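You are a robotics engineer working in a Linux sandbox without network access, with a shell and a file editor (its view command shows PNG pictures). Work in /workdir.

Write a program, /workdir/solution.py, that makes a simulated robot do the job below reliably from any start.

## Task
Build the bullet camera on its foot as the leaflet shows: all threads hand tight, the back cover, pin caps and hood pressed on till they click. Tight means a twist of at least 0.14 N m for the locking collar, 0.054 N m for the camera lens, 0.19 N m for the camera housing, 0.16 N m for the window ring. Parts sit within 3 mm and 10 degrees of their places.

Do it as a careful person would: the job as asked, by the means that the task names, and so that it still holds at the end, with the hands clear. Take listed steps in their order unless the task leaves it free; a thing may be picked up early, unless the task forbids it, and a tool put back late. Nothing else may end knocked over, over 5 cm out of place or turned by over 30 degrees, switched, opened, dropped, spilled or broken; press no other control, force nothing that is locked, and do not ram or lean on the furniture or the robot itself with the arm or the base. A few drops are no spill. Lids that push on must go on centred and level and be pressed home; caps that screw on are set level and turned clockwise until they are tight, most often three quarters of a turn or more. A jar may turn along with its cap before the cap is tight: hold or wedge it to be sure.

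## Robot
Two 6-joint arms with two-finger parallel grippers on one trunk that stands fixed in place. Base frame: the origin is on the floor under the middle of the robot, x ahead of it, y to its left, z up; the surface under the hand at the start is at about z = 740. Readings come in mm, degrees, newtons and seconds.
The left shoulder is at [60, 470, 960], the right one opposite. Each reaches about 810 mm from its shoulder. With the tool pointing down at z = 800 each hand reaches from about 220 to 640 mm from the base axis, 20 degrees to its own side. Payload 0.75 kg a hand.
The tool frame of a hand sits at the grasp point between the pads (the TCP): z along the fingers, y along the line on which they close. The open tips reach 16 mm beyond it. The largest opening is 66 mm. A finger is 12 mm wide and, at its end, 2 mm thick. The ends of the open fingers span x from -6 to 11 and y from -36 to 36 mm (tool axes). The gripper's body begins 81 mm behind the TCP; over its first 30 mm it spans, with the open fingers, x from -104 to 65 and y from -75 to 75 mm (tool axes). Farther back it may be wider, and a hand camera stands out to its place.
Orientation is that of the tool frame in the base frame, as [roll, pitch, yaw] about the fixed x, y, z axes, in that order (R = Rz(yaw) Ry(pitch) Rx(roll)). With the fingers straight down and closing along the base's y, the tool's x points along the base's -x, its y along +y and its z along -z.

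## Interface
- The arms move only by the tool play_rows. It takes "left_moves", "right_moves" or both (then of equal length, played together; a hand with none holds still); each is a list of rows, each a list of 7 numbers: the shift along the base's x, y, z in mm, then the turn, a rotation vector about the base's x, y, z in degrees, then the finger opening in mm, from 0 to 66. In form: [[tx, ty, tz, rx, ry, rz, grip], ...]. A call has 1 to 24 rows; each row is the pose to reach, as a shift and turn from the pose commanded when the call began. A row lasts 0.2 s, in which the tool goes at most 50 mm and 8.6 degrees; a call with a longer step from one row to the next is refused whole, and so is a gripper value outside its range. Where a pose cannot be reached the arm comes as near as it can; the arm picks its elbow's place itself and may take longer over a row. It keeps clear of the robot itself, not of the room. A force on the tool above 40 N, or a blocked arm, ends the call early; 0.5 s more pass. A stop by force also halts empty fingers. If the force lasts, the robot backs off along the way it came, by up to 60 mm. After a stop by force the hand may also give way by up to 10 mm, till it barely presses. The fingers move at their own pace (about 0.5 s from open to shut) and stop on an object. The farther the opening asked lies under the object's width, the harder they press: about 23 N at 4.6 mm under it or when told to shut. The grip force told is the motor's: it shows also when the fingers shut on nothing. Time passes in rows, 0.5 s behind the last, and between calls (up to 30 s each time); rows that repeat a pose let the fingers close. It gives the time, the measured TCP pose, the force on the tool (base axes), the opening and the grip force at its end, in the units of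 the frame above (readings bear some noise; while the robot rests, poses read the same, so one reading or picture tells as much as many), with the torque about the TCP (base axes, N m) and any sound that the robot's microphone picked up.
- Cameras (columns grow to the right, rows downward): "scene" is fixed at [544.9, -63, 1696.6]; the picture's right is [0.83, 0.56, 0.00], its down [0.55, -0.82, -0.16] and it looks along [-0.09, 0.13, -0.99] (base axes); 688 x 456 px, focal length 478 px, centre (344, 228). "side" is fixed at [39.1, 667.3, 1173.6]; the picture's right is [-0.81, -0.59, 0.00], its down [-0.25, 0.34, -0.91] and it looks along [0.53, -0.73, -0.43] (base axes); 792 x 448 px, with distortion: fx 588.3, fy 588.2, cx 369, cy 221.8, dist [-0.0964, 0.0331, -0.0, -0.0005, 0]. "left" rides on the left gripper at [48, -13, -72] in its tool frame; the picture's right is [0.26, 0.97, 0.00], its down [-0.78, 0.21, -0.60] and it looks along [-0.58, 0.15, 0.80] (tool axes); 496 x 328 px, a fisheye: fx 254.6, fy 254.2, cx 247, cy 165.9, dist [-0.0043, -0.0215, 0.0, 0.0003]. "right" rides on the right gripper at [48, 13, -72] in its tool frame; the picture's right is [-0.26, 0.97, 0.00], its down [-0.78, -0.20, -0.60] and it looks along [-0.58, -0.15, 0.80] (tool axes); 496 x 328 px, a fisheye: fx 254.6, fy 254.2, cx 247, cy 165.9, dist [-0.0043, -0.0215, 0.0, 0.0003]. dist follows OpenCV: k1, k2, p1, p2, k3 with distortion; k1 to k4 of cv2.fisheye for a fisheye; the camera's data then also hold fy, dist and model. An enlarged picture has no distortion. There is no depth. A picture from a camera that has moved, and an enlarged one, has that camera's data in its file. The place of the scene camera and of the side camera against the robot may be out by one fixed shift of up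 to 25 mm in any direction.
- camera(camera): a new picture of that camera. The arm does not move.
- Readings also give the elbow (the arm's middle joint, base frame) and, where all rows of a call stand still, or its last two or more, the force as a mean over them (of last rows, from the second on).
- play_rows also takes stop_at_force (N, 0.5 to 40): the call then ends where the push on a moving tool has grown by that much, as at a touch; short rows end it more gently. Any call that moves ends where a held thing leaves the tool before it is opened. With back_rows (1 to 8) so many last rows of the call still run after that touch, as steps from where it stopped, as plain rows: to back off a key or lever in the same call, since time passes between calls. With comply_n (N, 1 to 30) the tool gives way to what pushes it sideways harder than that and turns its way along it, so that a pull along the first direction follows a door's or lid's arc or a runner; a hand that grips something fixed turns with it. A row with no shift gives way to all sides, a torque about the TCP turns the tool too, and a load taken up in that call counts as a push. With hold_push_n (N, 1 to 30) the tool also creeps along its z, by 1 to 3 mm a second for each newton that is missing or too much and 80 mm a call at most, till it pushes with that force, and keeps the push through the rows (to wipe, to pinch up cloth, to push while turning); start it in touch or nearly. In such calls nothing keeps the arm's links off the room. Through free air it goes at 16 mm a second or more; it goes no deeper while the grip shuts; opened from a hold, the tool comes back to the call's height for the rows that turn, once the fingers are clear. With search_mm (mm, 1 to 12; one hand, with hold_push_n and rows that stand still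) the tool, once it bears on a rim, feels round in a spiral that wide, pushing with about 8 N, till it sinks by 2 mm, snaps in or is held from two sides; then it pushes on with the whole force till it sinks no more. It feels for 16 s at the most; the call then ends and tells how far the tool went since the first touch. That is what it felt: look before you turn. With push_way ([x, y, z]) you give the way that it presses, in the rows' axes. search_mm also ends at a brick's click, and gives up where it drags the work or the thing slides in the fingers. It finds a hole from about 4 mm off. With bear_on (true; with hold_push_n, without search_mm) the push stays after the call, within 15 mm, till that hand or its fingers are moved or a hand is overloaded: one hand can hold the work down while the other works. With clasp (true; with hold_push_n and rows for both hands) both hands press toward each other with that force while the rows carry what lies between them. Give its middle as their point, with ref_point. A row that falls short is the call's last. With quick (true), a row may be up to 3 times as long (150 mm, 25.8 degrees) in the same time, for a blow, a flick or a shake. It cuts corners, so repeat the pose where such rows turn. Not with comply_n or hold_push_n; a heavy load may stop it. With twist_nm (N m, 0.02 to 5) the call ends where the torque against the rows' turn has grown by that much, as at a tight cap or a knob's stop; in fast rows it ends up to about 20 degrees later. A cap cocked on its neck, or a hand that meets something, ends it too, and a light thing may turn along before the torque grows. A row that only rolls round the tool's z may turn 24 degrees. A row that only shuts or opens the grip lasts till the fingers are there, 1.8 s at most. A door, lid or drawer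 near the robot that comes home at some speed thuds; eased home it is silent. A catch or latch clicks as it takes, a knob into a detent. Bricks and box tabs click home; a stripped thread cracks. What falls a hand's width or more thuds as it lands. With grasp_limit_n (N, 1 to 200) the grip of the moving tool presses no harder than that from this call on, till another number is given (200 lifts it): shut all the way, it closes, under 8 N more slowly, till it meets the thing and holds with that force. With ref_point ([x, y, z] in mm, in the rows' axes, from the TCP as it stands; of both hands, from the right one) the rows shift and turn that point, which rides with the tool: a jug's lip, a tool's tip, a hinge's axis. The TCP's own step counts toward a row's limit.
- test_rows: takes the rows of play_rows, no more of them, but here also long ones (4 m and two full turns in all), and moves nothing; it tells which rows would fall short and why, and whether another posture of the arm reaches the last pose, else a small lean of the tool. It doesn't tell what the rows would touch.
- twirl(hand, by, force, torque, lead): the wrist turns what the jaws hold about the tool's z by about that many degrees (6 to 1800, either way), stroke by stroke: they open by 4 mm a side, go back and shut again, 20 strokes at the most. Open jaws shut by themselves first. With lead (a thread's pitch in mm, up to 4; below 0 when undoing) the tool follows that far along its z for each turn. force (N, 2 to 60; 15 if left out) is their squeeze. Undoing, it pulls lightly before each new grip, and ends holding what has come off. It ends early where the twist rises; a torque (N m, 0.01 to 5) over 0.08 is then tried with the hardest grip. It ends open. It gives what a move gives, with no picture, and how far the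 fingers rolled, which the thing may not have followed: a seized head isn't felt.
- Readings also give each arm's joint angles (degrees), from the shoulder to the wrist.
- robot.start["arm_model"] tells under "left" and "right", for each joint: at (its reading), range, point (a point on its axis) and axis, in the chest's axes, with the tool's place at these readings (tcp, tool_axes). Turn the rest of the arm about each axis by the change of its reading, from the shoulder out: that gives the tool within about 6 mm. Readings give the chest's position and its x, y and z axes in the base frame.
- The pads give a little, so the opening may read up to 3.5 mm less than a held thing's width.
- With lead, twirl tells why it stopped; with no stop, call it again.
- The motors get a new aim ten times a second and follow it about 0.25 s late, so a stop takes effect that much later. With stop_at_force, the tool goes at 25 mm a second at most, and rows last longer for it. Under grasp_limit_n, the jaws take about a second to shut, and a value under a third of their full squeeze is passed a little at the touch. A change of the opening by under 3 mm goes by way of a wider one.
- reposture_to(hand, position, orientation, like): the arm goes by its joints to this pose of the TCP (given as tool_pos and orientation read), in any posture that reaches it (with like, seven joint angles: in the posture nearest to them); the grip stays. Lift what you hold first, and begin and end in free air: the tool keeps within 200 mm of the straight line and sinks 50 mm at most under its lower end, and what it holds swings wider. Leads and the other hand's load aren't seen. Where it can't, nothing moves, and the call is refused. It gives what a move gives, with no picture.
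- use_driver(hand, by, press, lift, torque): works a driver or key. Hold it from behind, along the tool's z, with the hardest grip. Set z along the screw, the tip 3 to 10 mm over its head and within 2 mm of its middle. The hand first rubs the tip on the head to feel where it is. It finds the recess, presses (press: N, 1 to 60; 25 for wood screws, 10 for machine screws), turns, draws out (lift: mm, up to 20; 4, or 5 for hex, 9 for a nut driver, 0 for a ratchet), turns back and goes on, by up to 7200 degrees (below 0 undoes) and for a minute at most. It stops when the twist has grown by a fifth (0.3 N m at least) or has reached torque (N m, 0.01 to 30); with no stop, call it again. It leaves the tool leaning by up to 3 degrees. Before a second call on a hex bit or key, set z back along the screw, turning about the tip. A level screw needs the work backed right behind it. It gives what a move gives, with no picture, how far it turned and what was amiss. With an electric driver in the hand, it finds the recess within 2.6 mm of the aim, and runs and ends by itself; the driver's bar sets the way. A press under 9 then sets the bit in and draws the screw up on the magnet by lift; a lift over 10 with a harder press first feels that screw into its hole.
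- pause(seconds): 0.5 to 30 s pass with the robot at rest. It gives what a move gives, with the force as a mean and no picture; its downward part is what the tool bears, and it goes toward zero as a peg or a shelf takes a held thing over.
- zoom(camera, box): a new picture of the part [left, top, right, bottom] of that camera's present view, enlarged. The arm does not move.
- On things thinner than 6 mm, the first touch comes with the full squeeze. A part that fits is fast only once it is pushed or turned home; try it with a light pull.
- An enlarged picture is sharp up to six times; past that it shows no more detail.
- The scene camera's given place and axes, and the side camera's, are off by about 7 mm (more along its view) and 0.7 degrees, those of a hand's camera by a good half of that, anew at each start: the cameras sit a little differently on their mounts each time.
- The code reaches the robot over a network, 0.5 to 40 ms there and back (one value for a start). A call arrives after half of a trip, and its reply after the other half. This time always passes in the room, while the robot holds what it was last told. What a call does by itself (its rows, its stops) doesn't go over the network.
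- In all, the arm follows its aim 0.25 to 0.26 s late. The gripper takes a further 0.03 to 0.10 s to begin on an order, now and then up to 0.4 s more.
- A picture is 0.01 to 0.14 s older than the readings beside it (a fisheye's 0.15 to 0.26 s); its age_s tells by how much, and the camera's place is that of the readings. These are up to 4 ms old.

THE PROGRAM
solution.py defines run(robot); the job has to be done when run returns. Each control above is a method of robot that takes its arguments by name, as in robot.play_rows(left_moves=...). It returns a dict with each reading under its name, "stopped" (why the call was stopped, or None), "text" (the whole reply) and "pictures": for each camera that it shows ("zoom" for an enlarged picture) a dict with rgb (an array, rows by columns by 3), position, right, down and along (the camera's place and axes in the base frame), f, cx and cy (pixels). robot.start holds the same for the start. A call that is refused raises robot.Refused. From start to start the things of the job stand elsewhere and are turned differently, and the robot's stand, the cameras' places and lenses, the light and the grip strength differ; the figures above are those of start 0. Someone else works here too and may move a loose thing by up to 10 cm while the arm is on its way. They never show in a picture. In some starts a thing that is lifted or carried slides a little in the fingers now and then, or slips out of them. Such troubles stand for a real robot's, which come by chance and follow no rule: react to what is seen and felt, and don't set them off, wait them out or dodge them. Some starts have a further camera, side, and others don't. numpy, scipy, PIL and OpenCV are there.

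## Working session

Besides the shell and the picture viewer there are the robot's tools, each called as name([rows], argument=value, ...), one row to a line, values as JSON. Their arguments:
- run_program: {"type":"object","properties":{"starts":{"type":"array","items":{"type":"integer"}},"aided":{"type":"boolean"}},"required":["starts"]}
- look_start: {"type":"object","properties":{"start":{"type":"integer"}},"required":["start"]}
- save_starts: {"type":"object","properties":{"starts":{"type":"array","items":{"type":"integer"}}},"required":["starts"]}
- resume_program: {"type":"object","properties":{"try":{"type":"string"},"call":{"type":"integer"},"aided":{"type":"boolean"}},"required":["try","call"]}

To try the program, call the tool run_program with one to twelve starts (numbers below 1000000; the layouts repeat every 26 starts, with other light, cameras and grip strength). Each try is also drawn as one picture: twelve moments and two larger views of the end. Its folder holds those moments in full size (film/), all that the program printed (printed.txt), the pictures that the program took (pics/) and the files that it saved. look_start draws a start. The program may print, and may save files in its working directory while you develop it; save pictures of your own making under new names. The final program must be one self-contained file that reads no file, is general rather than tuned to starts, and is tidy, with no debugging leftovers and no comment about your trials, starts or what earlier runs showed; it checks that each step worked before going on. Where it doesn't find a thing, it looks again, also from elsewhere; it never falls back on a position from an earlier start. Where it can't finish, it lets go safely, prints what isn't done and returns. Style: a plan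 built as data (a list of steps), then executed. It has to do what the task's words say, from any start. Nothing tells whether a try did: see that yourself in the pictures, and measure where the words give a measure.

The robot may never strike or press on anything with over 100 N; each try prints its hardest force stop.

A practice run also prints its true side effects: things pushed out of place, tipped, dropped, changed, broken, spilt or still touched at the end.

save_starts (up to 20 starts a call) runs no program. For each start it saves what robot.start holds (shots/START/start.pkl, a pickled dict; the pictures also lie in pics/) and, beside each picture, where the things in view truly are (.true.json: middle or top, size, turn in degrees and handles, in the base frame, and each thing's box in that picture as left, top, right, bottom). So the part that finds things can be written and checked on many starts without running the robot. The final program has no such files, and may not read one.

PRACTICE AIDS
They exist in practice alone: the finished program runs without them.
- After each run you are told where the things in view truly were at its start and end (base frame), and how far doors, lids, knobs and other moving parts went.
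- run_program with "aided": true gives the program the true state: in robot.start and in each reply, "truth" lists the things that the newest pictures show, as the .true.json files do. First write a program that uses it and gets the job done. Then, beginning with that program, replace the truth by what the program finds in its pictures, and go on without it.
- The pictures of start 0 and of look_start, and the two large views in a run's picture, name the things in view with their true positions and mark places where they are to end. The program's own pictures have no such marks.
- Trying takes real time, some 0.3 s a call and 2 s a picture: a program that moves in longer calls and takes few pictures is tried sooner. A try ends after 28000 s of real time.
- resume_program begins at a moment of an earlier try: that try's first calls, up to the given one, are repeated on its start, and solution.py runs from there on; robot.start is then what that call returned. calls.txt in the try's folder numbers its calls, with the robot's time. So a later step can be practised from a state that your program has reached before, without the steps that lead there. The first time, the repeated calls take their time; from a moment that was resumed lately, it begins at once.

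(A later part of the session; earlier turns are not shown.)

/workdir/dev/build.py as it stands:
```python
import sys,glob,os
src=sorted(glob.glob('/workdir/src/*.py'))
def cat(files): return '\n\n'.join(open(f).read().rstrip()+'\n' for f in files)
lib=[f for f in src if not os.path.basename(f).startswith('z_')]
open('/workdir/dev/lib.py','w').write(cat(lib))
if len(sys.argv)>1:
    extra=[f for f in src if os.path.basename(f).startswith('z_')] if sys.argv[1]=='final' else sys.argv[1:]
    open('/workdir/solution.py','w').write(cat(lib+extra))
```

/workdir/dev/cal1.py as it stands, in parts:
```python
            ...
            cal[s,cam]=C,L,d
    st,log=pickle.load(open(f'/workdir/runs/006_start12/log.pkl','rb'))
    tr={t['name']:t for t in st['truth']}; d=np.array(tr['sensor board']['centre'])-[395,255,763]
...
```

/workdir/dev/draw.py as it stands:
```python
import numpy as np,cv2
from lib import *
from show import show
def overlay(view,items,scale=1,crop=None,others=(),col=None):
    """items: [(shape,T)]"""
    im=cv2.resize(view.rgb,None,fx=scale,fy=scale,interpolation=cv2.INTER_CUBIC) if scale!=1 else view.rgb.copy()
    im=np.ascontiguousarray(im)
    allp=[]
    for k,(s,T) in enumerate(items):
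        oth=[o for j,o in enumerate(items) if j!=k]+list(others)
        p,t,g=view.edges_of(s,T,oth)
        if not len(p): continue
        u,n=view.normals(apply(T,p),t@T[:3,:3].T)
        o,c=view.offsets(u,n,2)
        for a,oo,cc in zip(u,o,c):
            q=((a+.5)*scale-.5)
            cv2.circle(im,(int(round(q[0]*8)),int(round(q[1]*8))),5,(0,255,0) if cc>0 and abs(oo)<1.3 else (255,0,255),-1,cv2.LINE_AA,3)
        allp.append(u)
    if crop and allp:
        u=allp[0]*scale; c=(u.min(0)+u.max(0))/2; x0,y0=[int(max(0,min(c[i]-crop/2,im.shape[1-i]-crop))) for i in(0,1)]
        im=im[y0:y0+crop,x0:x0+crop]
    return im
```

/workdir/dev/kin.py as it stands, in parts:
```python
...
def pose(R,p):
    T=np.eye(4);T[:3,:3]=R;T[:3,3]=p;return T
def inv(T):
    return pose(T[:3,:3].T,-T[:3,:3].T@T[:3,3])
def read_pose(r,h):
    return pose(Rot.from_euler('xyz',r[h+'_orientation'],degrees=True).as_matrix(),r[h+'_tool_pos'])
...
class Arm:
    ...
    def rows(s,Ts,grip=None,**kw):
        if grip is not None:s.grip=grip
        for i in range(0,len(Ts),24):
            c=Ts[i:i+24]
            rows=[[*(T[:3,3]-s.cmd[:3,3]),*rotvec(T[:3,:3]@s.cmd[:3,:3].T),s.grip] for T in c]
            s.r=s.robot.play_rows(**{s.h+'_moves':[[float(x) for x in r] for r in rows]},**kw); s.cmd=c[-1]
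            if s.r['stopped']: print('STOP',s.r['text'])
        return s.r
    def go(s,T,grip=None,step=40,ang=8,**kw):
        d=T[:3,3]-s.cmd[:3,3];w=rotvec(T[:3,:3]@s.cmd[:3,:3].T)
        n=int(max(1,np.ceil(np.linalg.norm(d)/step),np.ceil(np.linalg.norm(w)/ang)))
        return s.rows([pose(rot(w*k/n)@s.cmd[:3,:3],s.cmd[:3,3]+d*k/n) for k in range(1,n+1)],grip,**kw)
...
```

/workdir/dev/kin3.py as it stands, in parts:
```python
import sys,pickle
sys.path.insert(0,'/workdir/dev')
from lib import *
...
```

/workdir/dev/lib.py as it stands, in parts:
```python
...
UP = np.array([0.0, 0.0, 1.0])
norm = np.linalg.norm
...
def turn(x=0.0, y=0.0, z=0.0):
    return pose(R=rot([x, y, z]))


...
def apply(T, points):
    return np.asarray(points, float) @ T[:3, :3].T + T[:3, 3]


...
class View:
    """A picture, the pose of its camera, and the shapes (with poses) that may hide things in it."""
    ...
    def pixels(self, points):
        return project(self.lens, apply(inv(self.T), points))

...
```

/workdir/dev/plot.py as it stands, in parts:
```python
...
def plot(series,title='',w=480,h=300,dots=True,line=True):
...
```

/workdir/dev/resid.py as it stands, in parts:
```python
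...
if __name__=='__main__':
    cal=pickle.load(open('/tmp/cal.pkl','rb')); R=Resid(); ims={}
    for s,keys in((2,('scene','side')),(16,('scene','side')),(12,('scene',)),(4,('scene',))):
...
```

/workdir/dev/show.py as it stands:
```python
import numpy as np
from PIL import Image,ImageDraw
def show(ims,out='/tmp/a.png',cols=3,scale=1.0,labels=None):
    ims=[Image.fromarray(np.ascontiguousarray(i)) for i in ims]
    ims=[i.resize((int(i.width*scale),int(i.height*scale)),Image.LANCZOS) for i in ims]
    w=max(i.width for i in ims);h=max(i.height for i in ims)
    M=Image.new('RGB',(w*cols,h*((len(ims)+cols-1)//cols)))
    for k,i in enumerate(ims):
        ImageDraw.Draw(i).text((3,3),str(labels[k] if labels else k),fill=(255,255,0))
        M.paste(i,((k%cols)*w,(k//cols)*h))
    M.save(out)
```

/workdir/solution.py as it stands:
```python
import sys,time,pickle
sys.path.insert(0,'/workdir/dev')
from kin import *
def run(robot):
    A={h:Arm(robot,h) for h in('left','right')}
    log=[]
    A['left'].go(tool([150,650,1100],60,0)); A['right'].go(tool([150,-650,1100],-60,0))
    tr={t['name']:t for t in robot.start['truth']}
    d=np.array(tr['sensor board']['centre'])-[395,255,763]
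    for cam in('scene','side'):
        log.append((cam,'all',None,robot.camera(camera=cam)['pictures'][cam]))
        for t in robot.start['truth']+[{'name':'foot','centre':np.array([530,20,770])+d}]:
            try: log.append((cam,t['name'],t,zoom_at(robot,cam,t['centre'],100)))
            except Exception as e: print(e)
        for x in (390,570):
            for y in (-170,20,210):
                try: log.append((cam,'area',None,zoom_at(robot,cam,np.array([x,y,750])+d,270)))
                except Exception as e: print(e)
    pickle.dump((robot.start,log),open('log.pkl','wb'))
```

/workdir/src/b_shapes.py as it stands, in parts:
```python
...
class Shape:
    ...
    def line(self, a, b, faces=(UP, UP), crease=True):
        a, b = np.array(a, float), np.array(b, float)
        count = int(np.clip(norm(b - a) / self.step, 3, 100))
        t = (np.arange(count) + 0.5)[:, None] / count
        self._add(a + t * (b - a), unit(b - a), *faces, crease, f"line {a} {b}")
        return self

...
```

View /tmp/a.png

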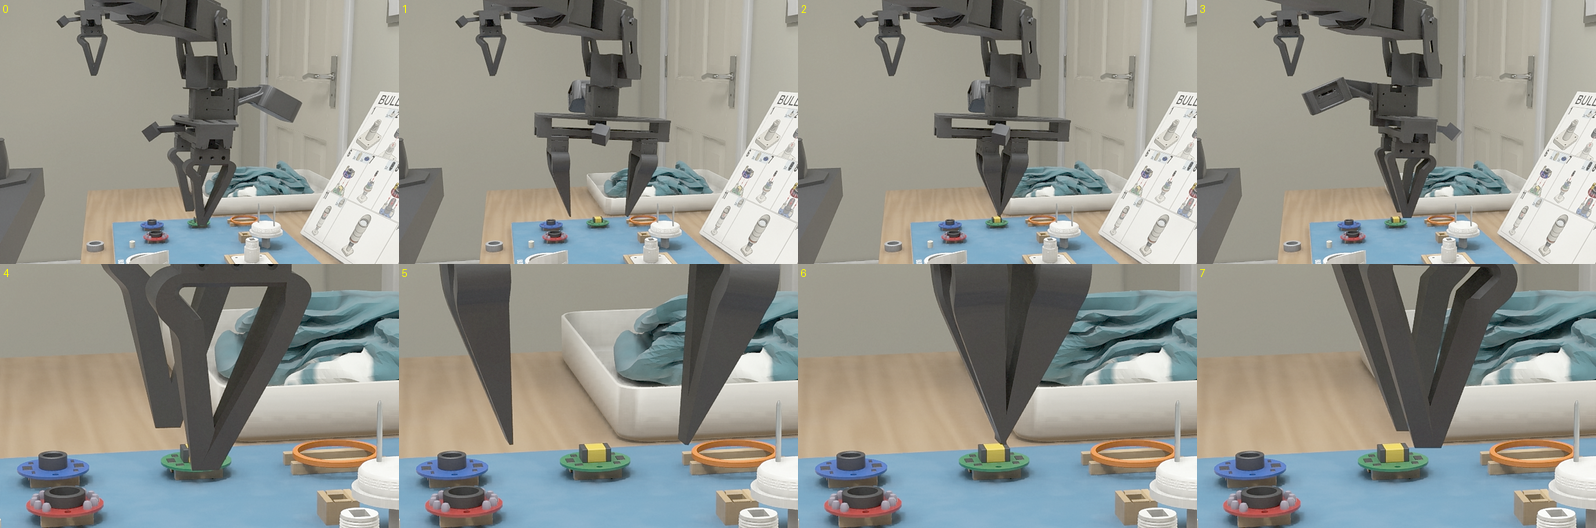

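```bash
cd /workdir && cat > /tmp/v.py <<'E'
import sys,pickle
sys.path.insert(0,'/workdir/dev')
from draw import *
from kin import read_pose
cal=pickle.load(open('/tmp/cal.pkl','rb')); C=cal[12,'scene'][0]
st,log=pickle.load(open('/workdir/runs/006_start12/log.pkl','rb'))
def rect(i,o,e1,R,z0,z1,k,g=10):
    T=read_pose(log[i][1],'right'); v=View(log[i][2],C)
    A,Z=np.meshgrid(np.arange(-R,R,1/k),np.arange(z0,z1,1/k))
    X=apply(T,np.array(o)+A[...,None]*e1+Z[...,None]*UP)
    u=v.pixels(X.reshape(-1,3)).reshape(*A.shape,2).astype(np.float32)
    im=cv2.remap(v.rgb,u,None,cv2.INTER_CUBIC); im=(255*(im/255.)**.5).astype(np.uint8); ov=im.copy()
    for t in np.arange(-300,301,g):
        x=int(round((t+R)*k)); y=int(round((t-z0)*k)); c=(255,0,0) if t%(5*g)==0 else (255,255,0)
        cv2.line(ov,(x,0),(x,9999),c,1);cv2.line(ov,(0,y),(9999,y),c,1)
        if t%(2*g)==0: cv2.putText(im,str(t),(2,y-2),0,.4,(255,0,0),1);cv2.putText(im,str(t),(x,im.shape[0]-4),0,.4,(255,0,0),1)
    return (im*.7+ov*.3).astype(np.uint8)
print([ (log[i][1]['right_grip_width']) for i in (17,21,25,29)], read_pose(log[17][1],'right').round(2))
show([rect(18,[0,-33,0],[1,0,0],45,-65,35,6,5),rect(22,[0,0,0],[0,1,0],70,-65,35,5,5),rect(17,[0,0,0],[1,0,0],130,-230,40,2.2),rect(21,[0,0,0],[0,1,0],130,-230,40,2.2)],cols=2)
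E
python /tmp/v.py
```

```text
[66.0, 66.0, 0.0, 30.0] [[-1.000e+00  0.000e+00 -1.000e-02  4.143e+02]
 [ 0.000e+00  1.000e+00 -0.000e+00 -6.330e+01]
 [ 1.000e-02 -0.000e+00 -1.000e+00  8.981e+02]
 [ 0.000e+00  0.000e+00  0.000e+00  1.000e+00]]
```

View /tmp/a.png

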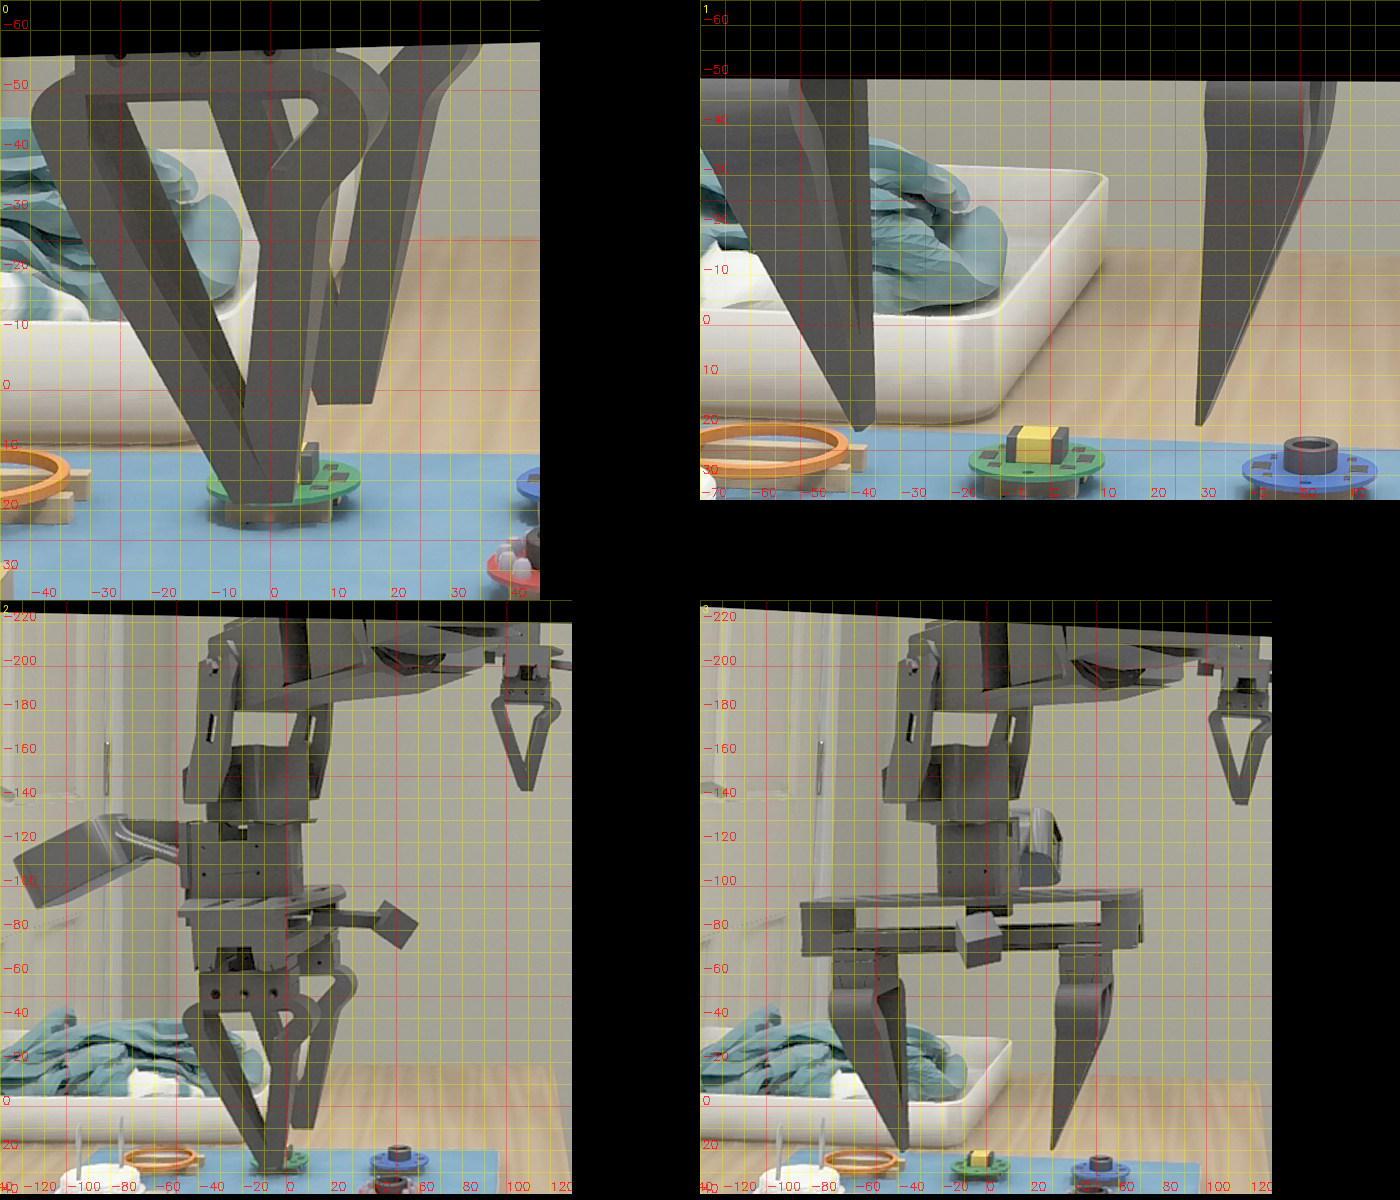

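```bash
cd /workdir && cat > src/e_kinematics.py <<'E'
# ---------------------------------------------------------------- kinematics

ELBOW_OFFSET, LINK, WRIST = 59.55, 300.0, 199.45
UPPER = float(np.hypot(ELBOW_OFFSET, LINK))
LOWEST = np.array([-170, -95, 24, -150, 12, -168])
HIGHEST = np.array([170, 68, 150, 150, 120, 168])


def hinge(axis, degrees):
    c, s = np.cos(np.radians(degrees)), np.sin(np.radians(degrees))
    R = np.zeros(np.shape(degrees) + (3, 3))
    i, j = (axis + 1) % 3, (axis + 2) % 3
    R[..., axis, axis], R[..., i, i], R[..., j, j], R[..., j, i], R[..., i, j] = 1, c, c, s, -s
    return R


def forward(q, side):
    """Tool pose, joint axes and joint places, from the shoulder; side is 1 left and -1 right."""
    q = np.asarray(q, float)
    R, p = np.eye(3), np.zeros(q.shape[:-1] + (3,))
    axes, places = [], []
    links = (0, 0, 0), (ELBOW_OFFSET, 0, LINK), (0, 0, LINK), (0, 0, 0), (0, 0, 0), (0, 0, WRIST)
    for i, (axis, link) in enumerate(zip((2, 1, 1, 2, 1, 2), links)):
        sense = -side if axis == 2 else 1
        R = R @ hinge(axis, sense * q[..., i])
        axes.append(sense * R[..., axis])
        places.append(p)
        p = p + R @ np.array(link, float)
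    T = np.zeros(q.shape[:-1] + (4, 4))
    T[..., :3, :3], T[..., :3, 3], T[..., 3, 3] = R, p, 1
    return T, np.stack(axes, -2), np.stack(places, -2)


def inverse(T, side):
    """Joint angles for tool poses; a pose out of reach gets a straight elbow."""
    wrist = T[..., :3, 3] - WRIST * T[..., :3, 2]
    heading = np.degrees(np.arctan2(wrist[..., 1], wrist[..., 0]))
    bend = np.arccos(np.clip(((wrist ** 2).sum(-1) - UPPER ** 2 - LINK ** 2) / (2 * UPPER * LINK), -1, 1))
    lean = (np.arctan2(norm(wrist[..., :2], axis=-1), wrist[..., 2])
            - np.arctan2(LINK * np.sin(bend), UPPER + LINK * np.cos(bend)))
    crook = np.arctan2(ELBOW_OFFSET, LINK)
    M = np.swapaxes(hinge(2, heading) @ hinge(1, np.degrees(lean + bend)), -1, -2) @ T[..., :3, :3]
    return np.degrees(np.stack([
        -side * np.radians(heading), lean - crook, bend + crook,
        -side * np.arctan2(M[..., 1, 2], M[..., 0, 2]), np.arccos(np.clip(M[..., 2, 2], -1, 1)),
        -side * np.arctan2(M[..., 2, 1], -M[..., 2, 0])], -1))


def loads(q, side):
    """Rough torque of the arm's own weight on each joint, N m."""
    T, axes, places = forward(q, side)
    masses = ((2, 0.8, 0.7 * places[..., 2, :]), (3, 0.7, 0.4 * places[..., 2, :] + 0.6 * places[..., 3, :]),
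              (6, 0.8, T[..., :3, 3] - 125 * T[..., :3, 2]))
    return sum((np.arange(6) < joints) * (axes * np.cross(at[..., None, :] - places, -0.00981 * kg * UP)).sum(-1)
               for joints, kg, at in masses)


def tool_pose(point, yaw, tilt, roll=0.0):
    """Fingers down, leaning by tilt towards yaw; at roll 0 the camera is on the side they come from."""
    return pose(point) @ turn(z=yaw) @ turn(y=180 - tilt) @ turn(z=roll)
E
python dev/build.py; cat > dev/x_play.py <<'E'
import pickle,sys
sys.path.insert(0,'/workdir/dev')
from kin import Arm as A0, read_pose
def run(robot):
    log=[];pics=[]
    rng=np.random.default_rng(1)
    tr={t['name']:t for t in robot.start['truth']}
    A={}
    for h,sg in(('left',1),('right',-1)):
        a=A[h]=A0(robot,h); T=tool_pose([330,sg*330,1000],0,0)
        a.r=robot.reposture_to(hand=h,position=list(T[:3,3]),orientation=[180,0,180]); a.cmd=T
    for h,sg in(('left',1),('right',-1)):
        a=A[h]; S=pose([60,470*sg,960])
        for p,yaw,tilt in [((330,330,900),-20,0),((420,150,900),-40,0),((420,150,880),-40,20),((500,50,880),-43,25),((540,20,900),-43,36),((560,250,880),-24,5),((330,0,900),-60,10),((300,330,860),-30,0)]:
            T=tool_pose([p[0],sg*p[1],p[2]],sg*yaw,tilt); q=inverse(inv(S)@T,sg)
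            a.go(T)
            for d in (1,-1):
                for k in (-2.5,0,None):
                    qa=q+(k or 0)*d*np.array([1,1,-1,1,1,1])
                    r=a.go(S@forward(qa,sg)[0]); log.append((h,qa,d,k,inverse(inv(S)@read_pose(r,h),sg),r[h+'_force'],r[h+'_moment'],r['time']))
        T=tool_pose([400,sg*100,930],-sg*30,0); a.go(T)
        for g in (66,45,30,16,9,0):
            a.go(T,g); r=a.go(T,g)
            pics.append((h,r[h+'_grip_width'],read_pose(r,h),robot.camera(camera=h)['pictures'][h],robot.zoom(camera=h,box=[140,20,380,260])['pictures']['zoom']))
        a.go(tool_pose([330,sg*330,1000],0,0),66)
    pickle.dump((robot.start,log,pics),open('log.pkl','wb'))
E
python dev/build.py dev/x_play.py
```

```text
(no output)
```

run_program(starts=[0,2,3,5], aided=true)

```text
start 0: the program ran to its end; ended at 130 s after 166 calls; force stops 0; side effects: none; picture: runs/011_start0/film.png
truly, at the start (base frame, mm): sealing ring middle [575.0, 251.0, 760.0], turned -90.0 degrees; power board middle [485.0, 255.0, 763.0], turned -90.0 degrees; sensor board middle [395.0, 255.0, 763.0], turned -90.0 degrees; infrared board middle [395.0, 175.0, 762.0], turned -90.0 degrees; short spacer middle [321.0, 106.0, 755.0], turned 12.0 degrees; short spacer middle [349.0, 309.0, 755.0], turned -35.0 degrees; short spacer middle [572.0, 88.0, 755.0], turned -71.0 degrees; short spacer middle [587.0, 1.0, 755.0], turned -150.0 degrees; locking collar middle [457.0, 325.0, 754.0], turned -105.0 degrees; back cover middle [448.0, 90.0, 788.0], turned -46.0 degrees; camera lens middle [592.0, -82.0, 763.0], turned 124.0 degrees; pin cap middle [395.0, -297.0, 746.0], turned 66.0 degrees; pin cap middle [583.0, -24.0, 756.0], turned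 -91.0 degrees; camera housing middle [293.0, 36.0, 772.0], turned 152.0 degrees; window ring middle [497.0, -69.0, 758.0], turned -19.0 degrees; sun hood middle [569.0, -169.0, 773.0], turned 66.0 degrees
truly, at the end (base frame, mm): sealing ring middle [575.0, 251.0, 760.0], turned -90.0 degrees; power board middle [485.0, 255.0, 763.0], turned -90.0 degrees; sensor board middle [395.0, 255.0, 763.0], turned -90.0 degrees; infrared board middle [395.0, 175.0, 762.0], turned -90.0 degrees; short spacer middle [321.0, 106.0, 755.0], turned 12.0 degrees; short spacer middle [349.0, 309.0, 755.0], turned -35.0 degrees; short spacer middle [572.0, 88.0, 755.0], turned -71.0 degrees; short spacer middle [587.0, 1.0, 755.0], turned -150.0 degrees; locking collar middle [457.0, 325.0, 754.0], turned -105.0 degrees; back cover middle [448.0, 90.0, 788.0], turned -46.0 degrees; camera lens middle [592.0, -82.0, 763.0], turned 124.0 degrees; pin cap middle [395.0, -297.0, 746.0], turned 66.0 degrees; pin cap middle [583.0, -24.0, 756.0], turned -91.0 degrees; camera housing middle [293.0, 36.0, 772.0], turned 152.0 degrees; window ring middle [497.0, -69.0, 758.0], turned -19.0 degrees; sun hood middle [569.0, -169.0, 773.0], turned 66.0 degrees

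start 2: the program ran to its end; ended at 129 s after 166 calls; force stops 0; side effects: none; picture: runs/011_start2/film.png
truly, at the start (base frame, mm): sealing ring middle [575.0, 251.0, 760.0], turned -90.0 degrees; power board middle [485.0, 255.0, 763.0], turned -90.0 degrees; sensor board middle [395.0, 255.0, 763.0], turned -90.0 degrees; infrared board middle [395.0, 175.0, 762.0], turned -90.0 degrees; short spacer middle [354.0, 287.0, 755.0], turned 67.0 degrees; short spacer middle [610.0, -89.0, 755.0], turned -68.0 degrees; short spacer middle [491.0, -38.0, 755.0], turned -168.0 degrees; short spacer middle [353.0, 65.0, 755.0], turned -36.0 degrees; locking collar middle [538.0, -119.0, 756.0], turned -149.0 degrees; back cover middle [613.0, 113.0, 788.0], turned -88.0 degrees; camera lens middle [463.0, -140.0, 763.0], turned 60.0 degrees; pin cap middle [340.0, -168.0, 756.0], turned -104.0 degrees; pin cap middle [455.0, 31.0, 756.0], turned 123.0 degrees; camera housing middle [325.0, -219.0, 777.0], turned 92.0 degrees; window ring middle [322.0, -39.0, 758.0], turned 133.0 degrees; sun hood middle [562.0, -191.0, 773.0], turned -105.0 degrees
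truly, at the end (base frame, mm): sealing ring middle [575.0, 251.0, 760.0], turned -90.0 degrees; power board middle [485.0, 255.0, 763.0], turned -90.0 degrees; sensor board middle [395.0, 255.0, 763.0], turned -90.0 degrees; infrared board middle [395.0, 175.0, 762.0], turned -90.0 degrees; short spacer middle [354.0, 287.0, 755.0], turned 67.0 degrees; short spacer middle [610.0, -89.0, 755.0], turned -68.0 degrees; short spacer middle [491.0, -38.0, 755.0], turned -168.0 degrees; short spacer middle [353.0, 65.0, 755.0], turned -36.0 degrees; locking collar middle [538.0, -119.0, 756.0], turned -149.0 degrees; back cover middle [613.0, 113.0, 788.0], turned -88.0 degrees; camera lens middle [463.0, -140.0, 763.0], turned 60.0 degrees; pin cap middle [340.0, -168.0, 756.0], turned -104.0 degrees; pin cap middle [455.0, 31.0, 756.0], turned 123.0 degrees; camera housing middle [325.0, -219.0, 777.0], turned 92.0 degrees; window ring middle [322.0, -39.0, 758.0], turned 133.0 degrees; sun hood middle [562.0, -191.0, 773.0], turned -105.0 degrees

start 3: the program ran to its end; ended at 125 s after 166 calls; force stops 0; side effects: none; picture: runs/011_start3/film.png
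truly, at the start (base frame, mm): sealing ring middle [575.0, 251.0, 760.0], turned -90.0 degrees; power board middle [485.0, 255.0, 763.0], turned -90.0 degrees; sensor board middle [395.0, 255.0, 763.0], turned -90.0 degrees; infrared board middle [395.0, 175.0, 762.0], turned -90.0 degrees; short spacer middle [295.0, 153.0, 745.0], turned -26.0 degrees; short spacer middle [497.0, -133.0, 755.0], turned -38.0 degrees; short spacer middle [582.0, -42.0, 755.0], turned 41.0 degrees; locking collar middle [444.0, -142.0, 756.0], turned -36.0 degrees; back cover middle [565.0, 177.0, 788.0], turned -13.0 degrees; camera lens middle [533.0, -149.0, 763.0], turned 87.0 degrees; pin cap middle [538.0, -290.0, 744.0], turned 179.0 degrees; camera housing middle [598.0, -108.0, 777.0], turned -19.0 degrees; window ring middle [367.0, -233.0, 758.0], turned 95.0 degrees; sun hood middle [418.0, 50.0, 773.0], turned -137.0 degrees; camera kit board middle [480.0, 20.0, 752.0], turned -90.0 degrees; camera foot middle [530.0, 20.0, 771.0], turned -90.0 degrees
truly, at the end (base frame, mm): sealing ring middle [575.0, 251.0, 760.0], turned -90.0 degrees; power board middle [485.0, 255.0, 763.0], turned -90.0 degrees; sensor board middle [395.0, 255.0, 763.0], turned -90.0 degrees; infrared board middle [395.0, 175.0, 762.0], turned -90.0 degrees; short spacer middle [295.0, 153.0, 745.0], turned -26.0 degrees; short spacer middle [497.0, -133.0, 755.0], turned -38.0 degrees; short spacer middle [582.0, -42.0, 755.0], turned 41.0 degrees; locking collar middle [444.0, -142.0, 756.0], turned -36.0 degrees; back cover middle [565.0, 177.0, 788.0], turned -13.0 degrees; camera lens middle [533.0, -149.0, 763.0], turned 87.0 degrees; camera housing middle [598.0, -108.0, 777.0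], turned -19.0 degrees; window ring middle [367.0, -233.0, 758.0], turned 95.0 degrees; sun hood middle [418.0, 50.0, 773.0], turned -137.0 degrees; red t-shirt middle [420.0, -470.0, 773.0], its own corners (two of the hem, then the upper outer ends) [[403.0, -336.0, 758.0], [396.0, -455.0, 812.0], [543.0, -376.0, 746.0], [333.0, -384.0, 789.0]], the middle of its top edge [459.0, -596.0, 757.0], 14% lying open; grey washing basket middle [430.0, -476.0, 760.0], turned -90.0 degrees; camera kit board middle [480.0, 20.0, 752.0], turned -90.0 degrees

start 5: the program ran to its end; ended at 123 s after 166 calls; force stops 0; side effects: none; picture: runs/011_start5/film.png
truly, at the start (base frame, mm): sealing ring middle [575.0, 251.0, 760.0], turned -90.0 degrees; power board middle [485.0, 255.0, 763.0], turned -90.0 degrees; sensor board middle [395.0, 255.0, 763.0], turned -90.0 degrees; infrared board middle [395.0, 175.0, 762.0], turned -90.0 degrees; short spacer middle [340.0, 312.0, 755.0], turned 65.0 degrees; short spacer middle [612.0, 167.0, 755.0], turned 106.0 degrees; short spacer middle [436.0, 285.0, 755.0], turned 42.0 degrees; short spacer middle [394.0, -225.0, 755.0], turned -144.0 degrees; locking collar middle [290.0, 212.0, 746.0], turned -79.0 degrees; back cover middle [612.0, 61.0, 788.0], turned -47.0 degrees; camera lens middle [311.0, 161.0, 753.0], turned 45.0 degrees; pin cap middle [579.0, -77.0, 756.0], turned 39.0 degrees; pin cap middle [327.0, -121.0, 756.0], turned 178.0 degrees; camera housing middle [345.0, -210.0, 777.0], turned 1.0 degrees; window ring middle [397.0, -64.0, 758.0], turned 140.0 degrees; sun hood middle [526.0, -203.0, 773.0], turned 111.0 degrees
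truly, at the end (base frame, mm): sealing ring middle [575.0, 251.0, 760.0], turned -90.0 degrees; power board middle [485.0, 255.0, 763.0], turned -90.0 degrees; sensor board middle [395.0, 255.0, 763.0], turned -90.0 degrees; infrared board middle [395.0, 175.0, 762.0], turned -90.0 degrees; short spacer middle [340.0, 312.0, 755.0], turned 65.0 degrees; short spacer middle [612.0, 167.0, 755.0], turned 106.0 degrees; short spacer middle [436.0, 285.0, 755.0], turned 42.0 degrees; short spacer middle [394.0, -225.0, 755.0], turned -144.0 degrees; locking collar middle [290.0, 212.0, 746.0], turned -79.0 degrees; back cover middle [612.0, 61.0, 788.0], turned -47.0 degrees; camera lens middle [311.0, 161.0, 753.0], turned 45.0 degrees; pin cap middle [579.0, -77.0, 756.0], turned 39.0 degrees; pin cap middle [327.0, -121.0, 756.0], turned 178.0 degrees; camera housing middle [345.0, -210.0, 777.0], turned 1.0 degrees; window ring middle [397.0, -64.0, 758.0], turned 140.0 degrees; sun hood middle [526.0, -203.0, 773.0], turned 111.0 degrees
```

```bash
cd /workdir && cat > /tmp/v.py <<'E'
import sys,pickle
sys.path.insert(0,'/workdir/dev')
from lib import *
np.set_printoptions(linewidth=200,suppress=True,precision=2)
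for s in (0,2,3,5):
    st,log,pics=pickle.load(open(f'/workdir/runs/011_start{s}/log.pkl','rb'))
    for h,sg in(('left',1),('right',-1)):
        L=[l for l in log if l[0]==h]; rows=[]
        for i in range(0,len(L),6):
            a=L[i+1][4]-L[i+1][1]; b=L[i+4][4]-L[i+4][1]; cr=(L[i+2][4]-L[i+1][4])
            rows.append(np.r_[(a+b)/2,(b-a)/2*[1,1,-1,1,1,1],loads(L[i+1][1],sg),cr])
            if s==0 and h=='left': print(L[i+1][1].round(0),'c',rows[-1][:6],'h',rows[-1][6:12],'tau',rows[-1][13:18],'creep',cr[:3])
        R=np.array(rows)
        print(s,h[0],'h',R[:,6:12].mean(0),'sd',R[:,6:12].std(0),'c',R[:,:6].mean(0),'sd',R[:,:6].std(0),'c/tau',[np.polyfit(R[:,12+j],R[:,j],1) for j in(1,2)])
E
python /tmp/v.py
```

```text
[ 27.  -2. 124.  -0.  57.   7.] c [-0.12  0.74  0.43 -0.   -0.01 -0.12] h [-0.03  0.6   0.69  0.32  0.2   0.1 ] tau [ 4.07  3.02  0.    0.   -0.  ] creep [-0.04  0.09 -0.16]
[42. 29. 80. -0. 72.  2.] c [-0.11  1.21  0.83  0.05 -0.39 -0.13] h [0.07 0.85 0.41 0.23 0.   0.29] tau [7.39 3.41 0.   0.   0.  ] creep [ 0.02  0.17 -0.21]
[ 42.  20. 102.  -1.  39.   3.] c [-0.29  1.11  0.74  0.33 -0.21 -0.55] h [-0.    0.61  0.36  0.46  0.19 -0.12] tau [6.44 3.27 0.01 0.2  0.  ] creep [ 0.04  0.08 -0.1 ]
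[44. 40. 68. -0. 47.  1.] c [-0.06  1.83 -0.02 -0.09  0.34  0.06] h [0.06 0.89 0.44 0.01 0.1  0.47] tau [8.48 3.67 0.   0.25 0.  ] creep [ 0.03  0.04 -0.13]
[43. 44. 61. -0. 40.  0.] c [-0.    1.36  0.82  0.06 -0.09 -0.08] h [-0.08  0.5  -0.19  0.61 -0.09  0.  ] tau [ 8.88  3.82  0.    0.34 -0.  ] creep [ 0.01  0.04 -0.08]
[24. 40. 64.  0. 71. -0.] c [ 0.04  1.78 -0.14 -0.01  0.41  0.09] h [-0.05  0.78  0.52  0.19  0.19  0.24] tau [ 8.34  3.53 -0.    0.05  0.  ] creep [ 0.    0.11 -0.21]
[60. 34. 71. -0. 65.  0.] c [-0.06  1.38  0.08 -0.11  0.59  0.09] h [-0.06  0.69  0.63  0.17  0.4   0.27] tau [7.97 3.57 0.   0.1  0.  ] creep [ 0.01  0.04 -0.1 ]
[ 30.  -1. 133.  -0.  48.   0.] c [ 0.19  0.34  0.92 -0.13 -0.21  0.13] h [0.4  0.49 0.42 0.15 0.08 0.45] tau [3.78 2.66 0.   0.   0.  ] creep [ 0.06  0.05 -0.09]
0 l h [0.04 0.67 0.41 0.27 0.14 0.21] sd [0.15 0.14 0.25 0.18 0.14 0.19] c [-0.05  1.22  0.46  0.01  0.05 -0.06] sd [0.13 0.47 0.4  0.14 0.33 0.21] c/tau [array([ 0.23, -0.36]), array([-0.48,  2.09])]
0 r h [0.09 0.88 0.66 0.17 0.26 0.33] sd [0.11 0.21 0.21 0.16 0.15 0.17] c [-0.02  1.17  0.58 -0.02 -0.01 -0.06] sd [0.13 0.26 0.42 0.12 0.15 0.16] c/tau [array([0.08, 0.64]), array([ 0.88, -2.4 ])]
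2 l h [0.06 0.81 0.55 0.25 0.22 0.24] sd [0.11 0.15 0.16 0.08 0.11 0.07] c [ 0.06  1.1   0.57 -0.07  0.09  0.09] sd [0.04 0.32 0.16 0.07 0.16 0.08] c/tau [array([ 0.16, -0.01]), array([ 0.26, -0.31])]
2 r h [0.17 0.81 0.6  0.18 0.15 0.32] sd [0.18 0.12 0.18 0.09 0.14 0.2 ] c [ 0.08  1.12  0.55 -0.12  0.1   0.15] sd [0.11 0.33 0.21 0.14 0.15 0.2 ] c/tau [array([ 0.17, -0.07]), array([0.13, 0.1 ])]
3 l h [0.19 0.75 0.52 0.19 0.25 0.32] sd [0.17 0.29 0.27 0.1  0.2  0.12] c [ 0.03  1.07  0.75 -0.08 -0.07  0.03] sd [0.1  0.43 0.4  0.06 0.2  0.17] c/tau [array([ 0.18, -0.21]), array([0.07, 0.52])]
3 r h [0.11 0.79 0.63 0.23 0.21 0.29] sd [0.13 0.19 0.25 0.13 0.21 0.19] c [-0.12  1.09  0.61  0.04 -0.   -0.17] sd [0.15 0.44 0.33 0.12 0.28 0.21] c/tau [array([ 0.22, -0.45]), array([-0.05,  0.78])]
5 l h [0.15 0.79 0.54 0.24 0.25 0.28] sd [0.13 0.11 0.17 0.08 0.13 0.13] c [ 0.02  1.14  0.47 -0.06  0.14  0.01] sd [0.08 0.36 0.18 0.14 0.16 0.12] c/tau [array([ 0.18, -0.14]), array([-0.  ,  0.47])]
5 r h [0.11 0.82 0.6  0.23 0.31 0.36] sd [0.11 0.17 0.12 0.1  0.13 0.11] c [-0.01  1.11  0.51 -0.07  0.1   0.03] sd [0.04 0.36 0.15 0.05 0.13 0.14] c/tau [array([ 0.18, -0.15]), array([-0.19,  1.14])]
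```

```bash
cd /workdir && for r in 007_start2 008_start2 009_start2; do echo "== $r"; tail -n +4 runs/$r/solution.py; done; cat dev/plot.py | head -8
```

```text
== 007_start2
def run(robot):
    A={h:Arm(robot,h) for h in('left','right')}
    log=[]
    A['right'].go(tool([300,-400,1050],0,0))
    a=A['left']; T=tool([500,50,920],-44,30); a.go(T); a.go(T)
    q=aik(T,1); 
    def step(tag,q,n=1):
        r=a.rows([afk(q,1)]*n); log.append((tag,q.copy(),aik(a.T,1),a.q,r['left_force'],r['left_moment'],r['time'],a.T))
    for j,st in enumerate([.06,.08,.1,.1,.1,.1]):
        for d in [1]*20+[-1]*34+[1]*14:
            q[j]+=d*st; step(j,q)
    for k in range(5): step(9,q,10)
    pickle.dump(log,open('log.pkl','wb'))
== 008_start2
def run(robot):
    A={h:Arm(robot,h) for h in('left','right')}
    log=[]
    A['right'].go(tool([300,-400,1050],0,0))
    a=A['left']; T0=tool([500,50,920],-44,30); a.go(T0); a.go(T0)
    def step(tag,Ts):
        r=a.rows(Ts); log.append((tag,aik(Ts[-1],1),aik(a.T,1),a.q,r['left_force'],r['left_moment'],r['time'],a.T,Ts[-1]))
    step('before',[T0])
    a.r=robot.reposture_to(hand='left',position=list(T0[:3,3]),orientation=list(Rot.from_matrix(T0[:3,:3]).as_euler('xyz',degrees=True)))
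    print(a.r['text'][-300:],a.r['time'])
    sh=lambda x,y,z: pose(T0[:3,:3],T0[:3,3]+[x,y,z])
    for k in range(12): step('still',[T0])
    for k in range(12): step('tiny',[sh(0,0,0.01*(k%2))])
    for k in range(25): step('z.2',[sh(0,0,-0.2*k)])
    for k in range(12): step('z1',[sh(0,0,-5-1*k)])
    for k in range(12): step('z5',[sh(0,0,-5*(k%2))])
    for k in range(12): step('z5r',[sh(0,0,-5*(k%2))]*3)
    rg=np.random.default_rng(0)
    for k in range(12): step('path',[sh(*rg.normal(0,4,3)),T0,T0])
    for k in range(12): step('spin',[T0@pose(Rz(1),[0,0,0]),T0,T0])
    pickle.dump(log,open('log.pkl','wb'))
== 009_start2
def run(robot):
    A={h:Arm(robot,h) for h in('left','right')}
    log=[]
    A['right'].go(tool([300,-400,1050],0,0))
    a=A['left']; T0=tool([500,50,920],-44,30); a.go(T0); a.go(T0)
    def step(tag,Ts):
        r=a.rows(Ts); log.append((tag,aik(Ts[-1],1),aik(a.T,1),a.q,r['left_force'],r['left_moment'],r['time'],a.T,Ts[-1]))
    a.r=robot.reposture_to(hand='left',position=list(T0[:3,3]),orientation=list(Rot.from_matrix(T0[:3,:3]).as_euler('xyz',degrees=True)))
    sh=lambda x,y,z,T=T0: pose(T[:3,:3],T[:3,3]+[x,y,z])
    sp=lambda a:T0@pose(Rz(a),[0,0,0])
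    for k in range(10): step('C',[sp(0.002*(k%2))])
    for k in range(24): step('A',[sp(0.05*k)])
    for k in range(6): step('B',[sh(0,0,.3*(k%2),sp(1.15))])
    for k in range(6): step('B2',[sh(0,0,2*(k%2),sp(1.15))])
    for k in range(12): step('D',[sp(3*(k%2))])
    for k in range(12): step('E',[sp(3*(k%2)),sh(0,0,1,sp(3*(k%2))),sp(3*(k%2))])
    for k in range(12): step('F',[sh(0,0,1,sp(3*(k%2))),sh(0,0,-1,sp(3*(k%2))),sh(0,0,1,sp(3*(k%2))),sp(3*(k%2)),sp(3*(k%2))])
    pickle.dump(log,open('log.pkl','wb'))
import numpy as np,cv2
COL=[(220,40,40),(30,140,30),(40,40,220),(200,140,0),(150,0,170),(0,160,170),(0,0,0),(130,130,130)]
def plot(series,title='',w=480,h=300,dots=True,line=True):
    im=np.full((h,w,3),255,np.uint8)
    X=np.concatenate([np.asarray(s[0],float) for s in series]);Y=np.concatenate([np.asarray(s[1],float) for s in series])
    x0,x1,y0,y1=X.min(),X.max()+1e-9,Y.min(),Y.max()+1e-9
    f=lambda x,y:(int(45+(x-x0)/(x1-x0)*(w-55)),int(h-20-(y-y0)/(y1-y0)*(h-40)))
    for k in range(5):
```

```bash
cd /workdir && cat > /tmp/v.py <<'E'
import sys,pickle
sys.path.insert(0,'/workdir/dev')
from lib import *
from plot import plot
from show import show
log=pickle.load(open('runs/007_start2/log.pkl','rb')); ims=[]
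for j in range(6):
    L=[l for l in log if l[0]==j]; A=np.array([l[1] for l in L]);Q=np.array([l[2] for l in L]); n=np.arange(len(L))
    ims.append(plot([(n,Q[:,k]-Q[0,k]) for k in range(6)]+[(n,A[:,j]-A[0,j])],f'joint {j+1} ramp (r,g,b,orange,purple,cyan; black=cmd)',520,300))
for f in('008_start2','009_start2'):
    log=pickle.load(open(f'runs/{f}/log.pkl','rb')); A=np.array([l[1] for l in log]);Q=np.array([l[2] for l in log]); n=np.arange(len(log))
    ims.append(plot([(n,Q[:,k]-A[:,k]) for k in range(6)],f,520,300))
ims.append(plot([(n,[l[7][k,3]-l[8][k,3] for l in log]) for k in range(3)],'009 pos err',520,300))
show(ims,cols=3)
E
python /tmp/v.py
```

```text
(no output)
```

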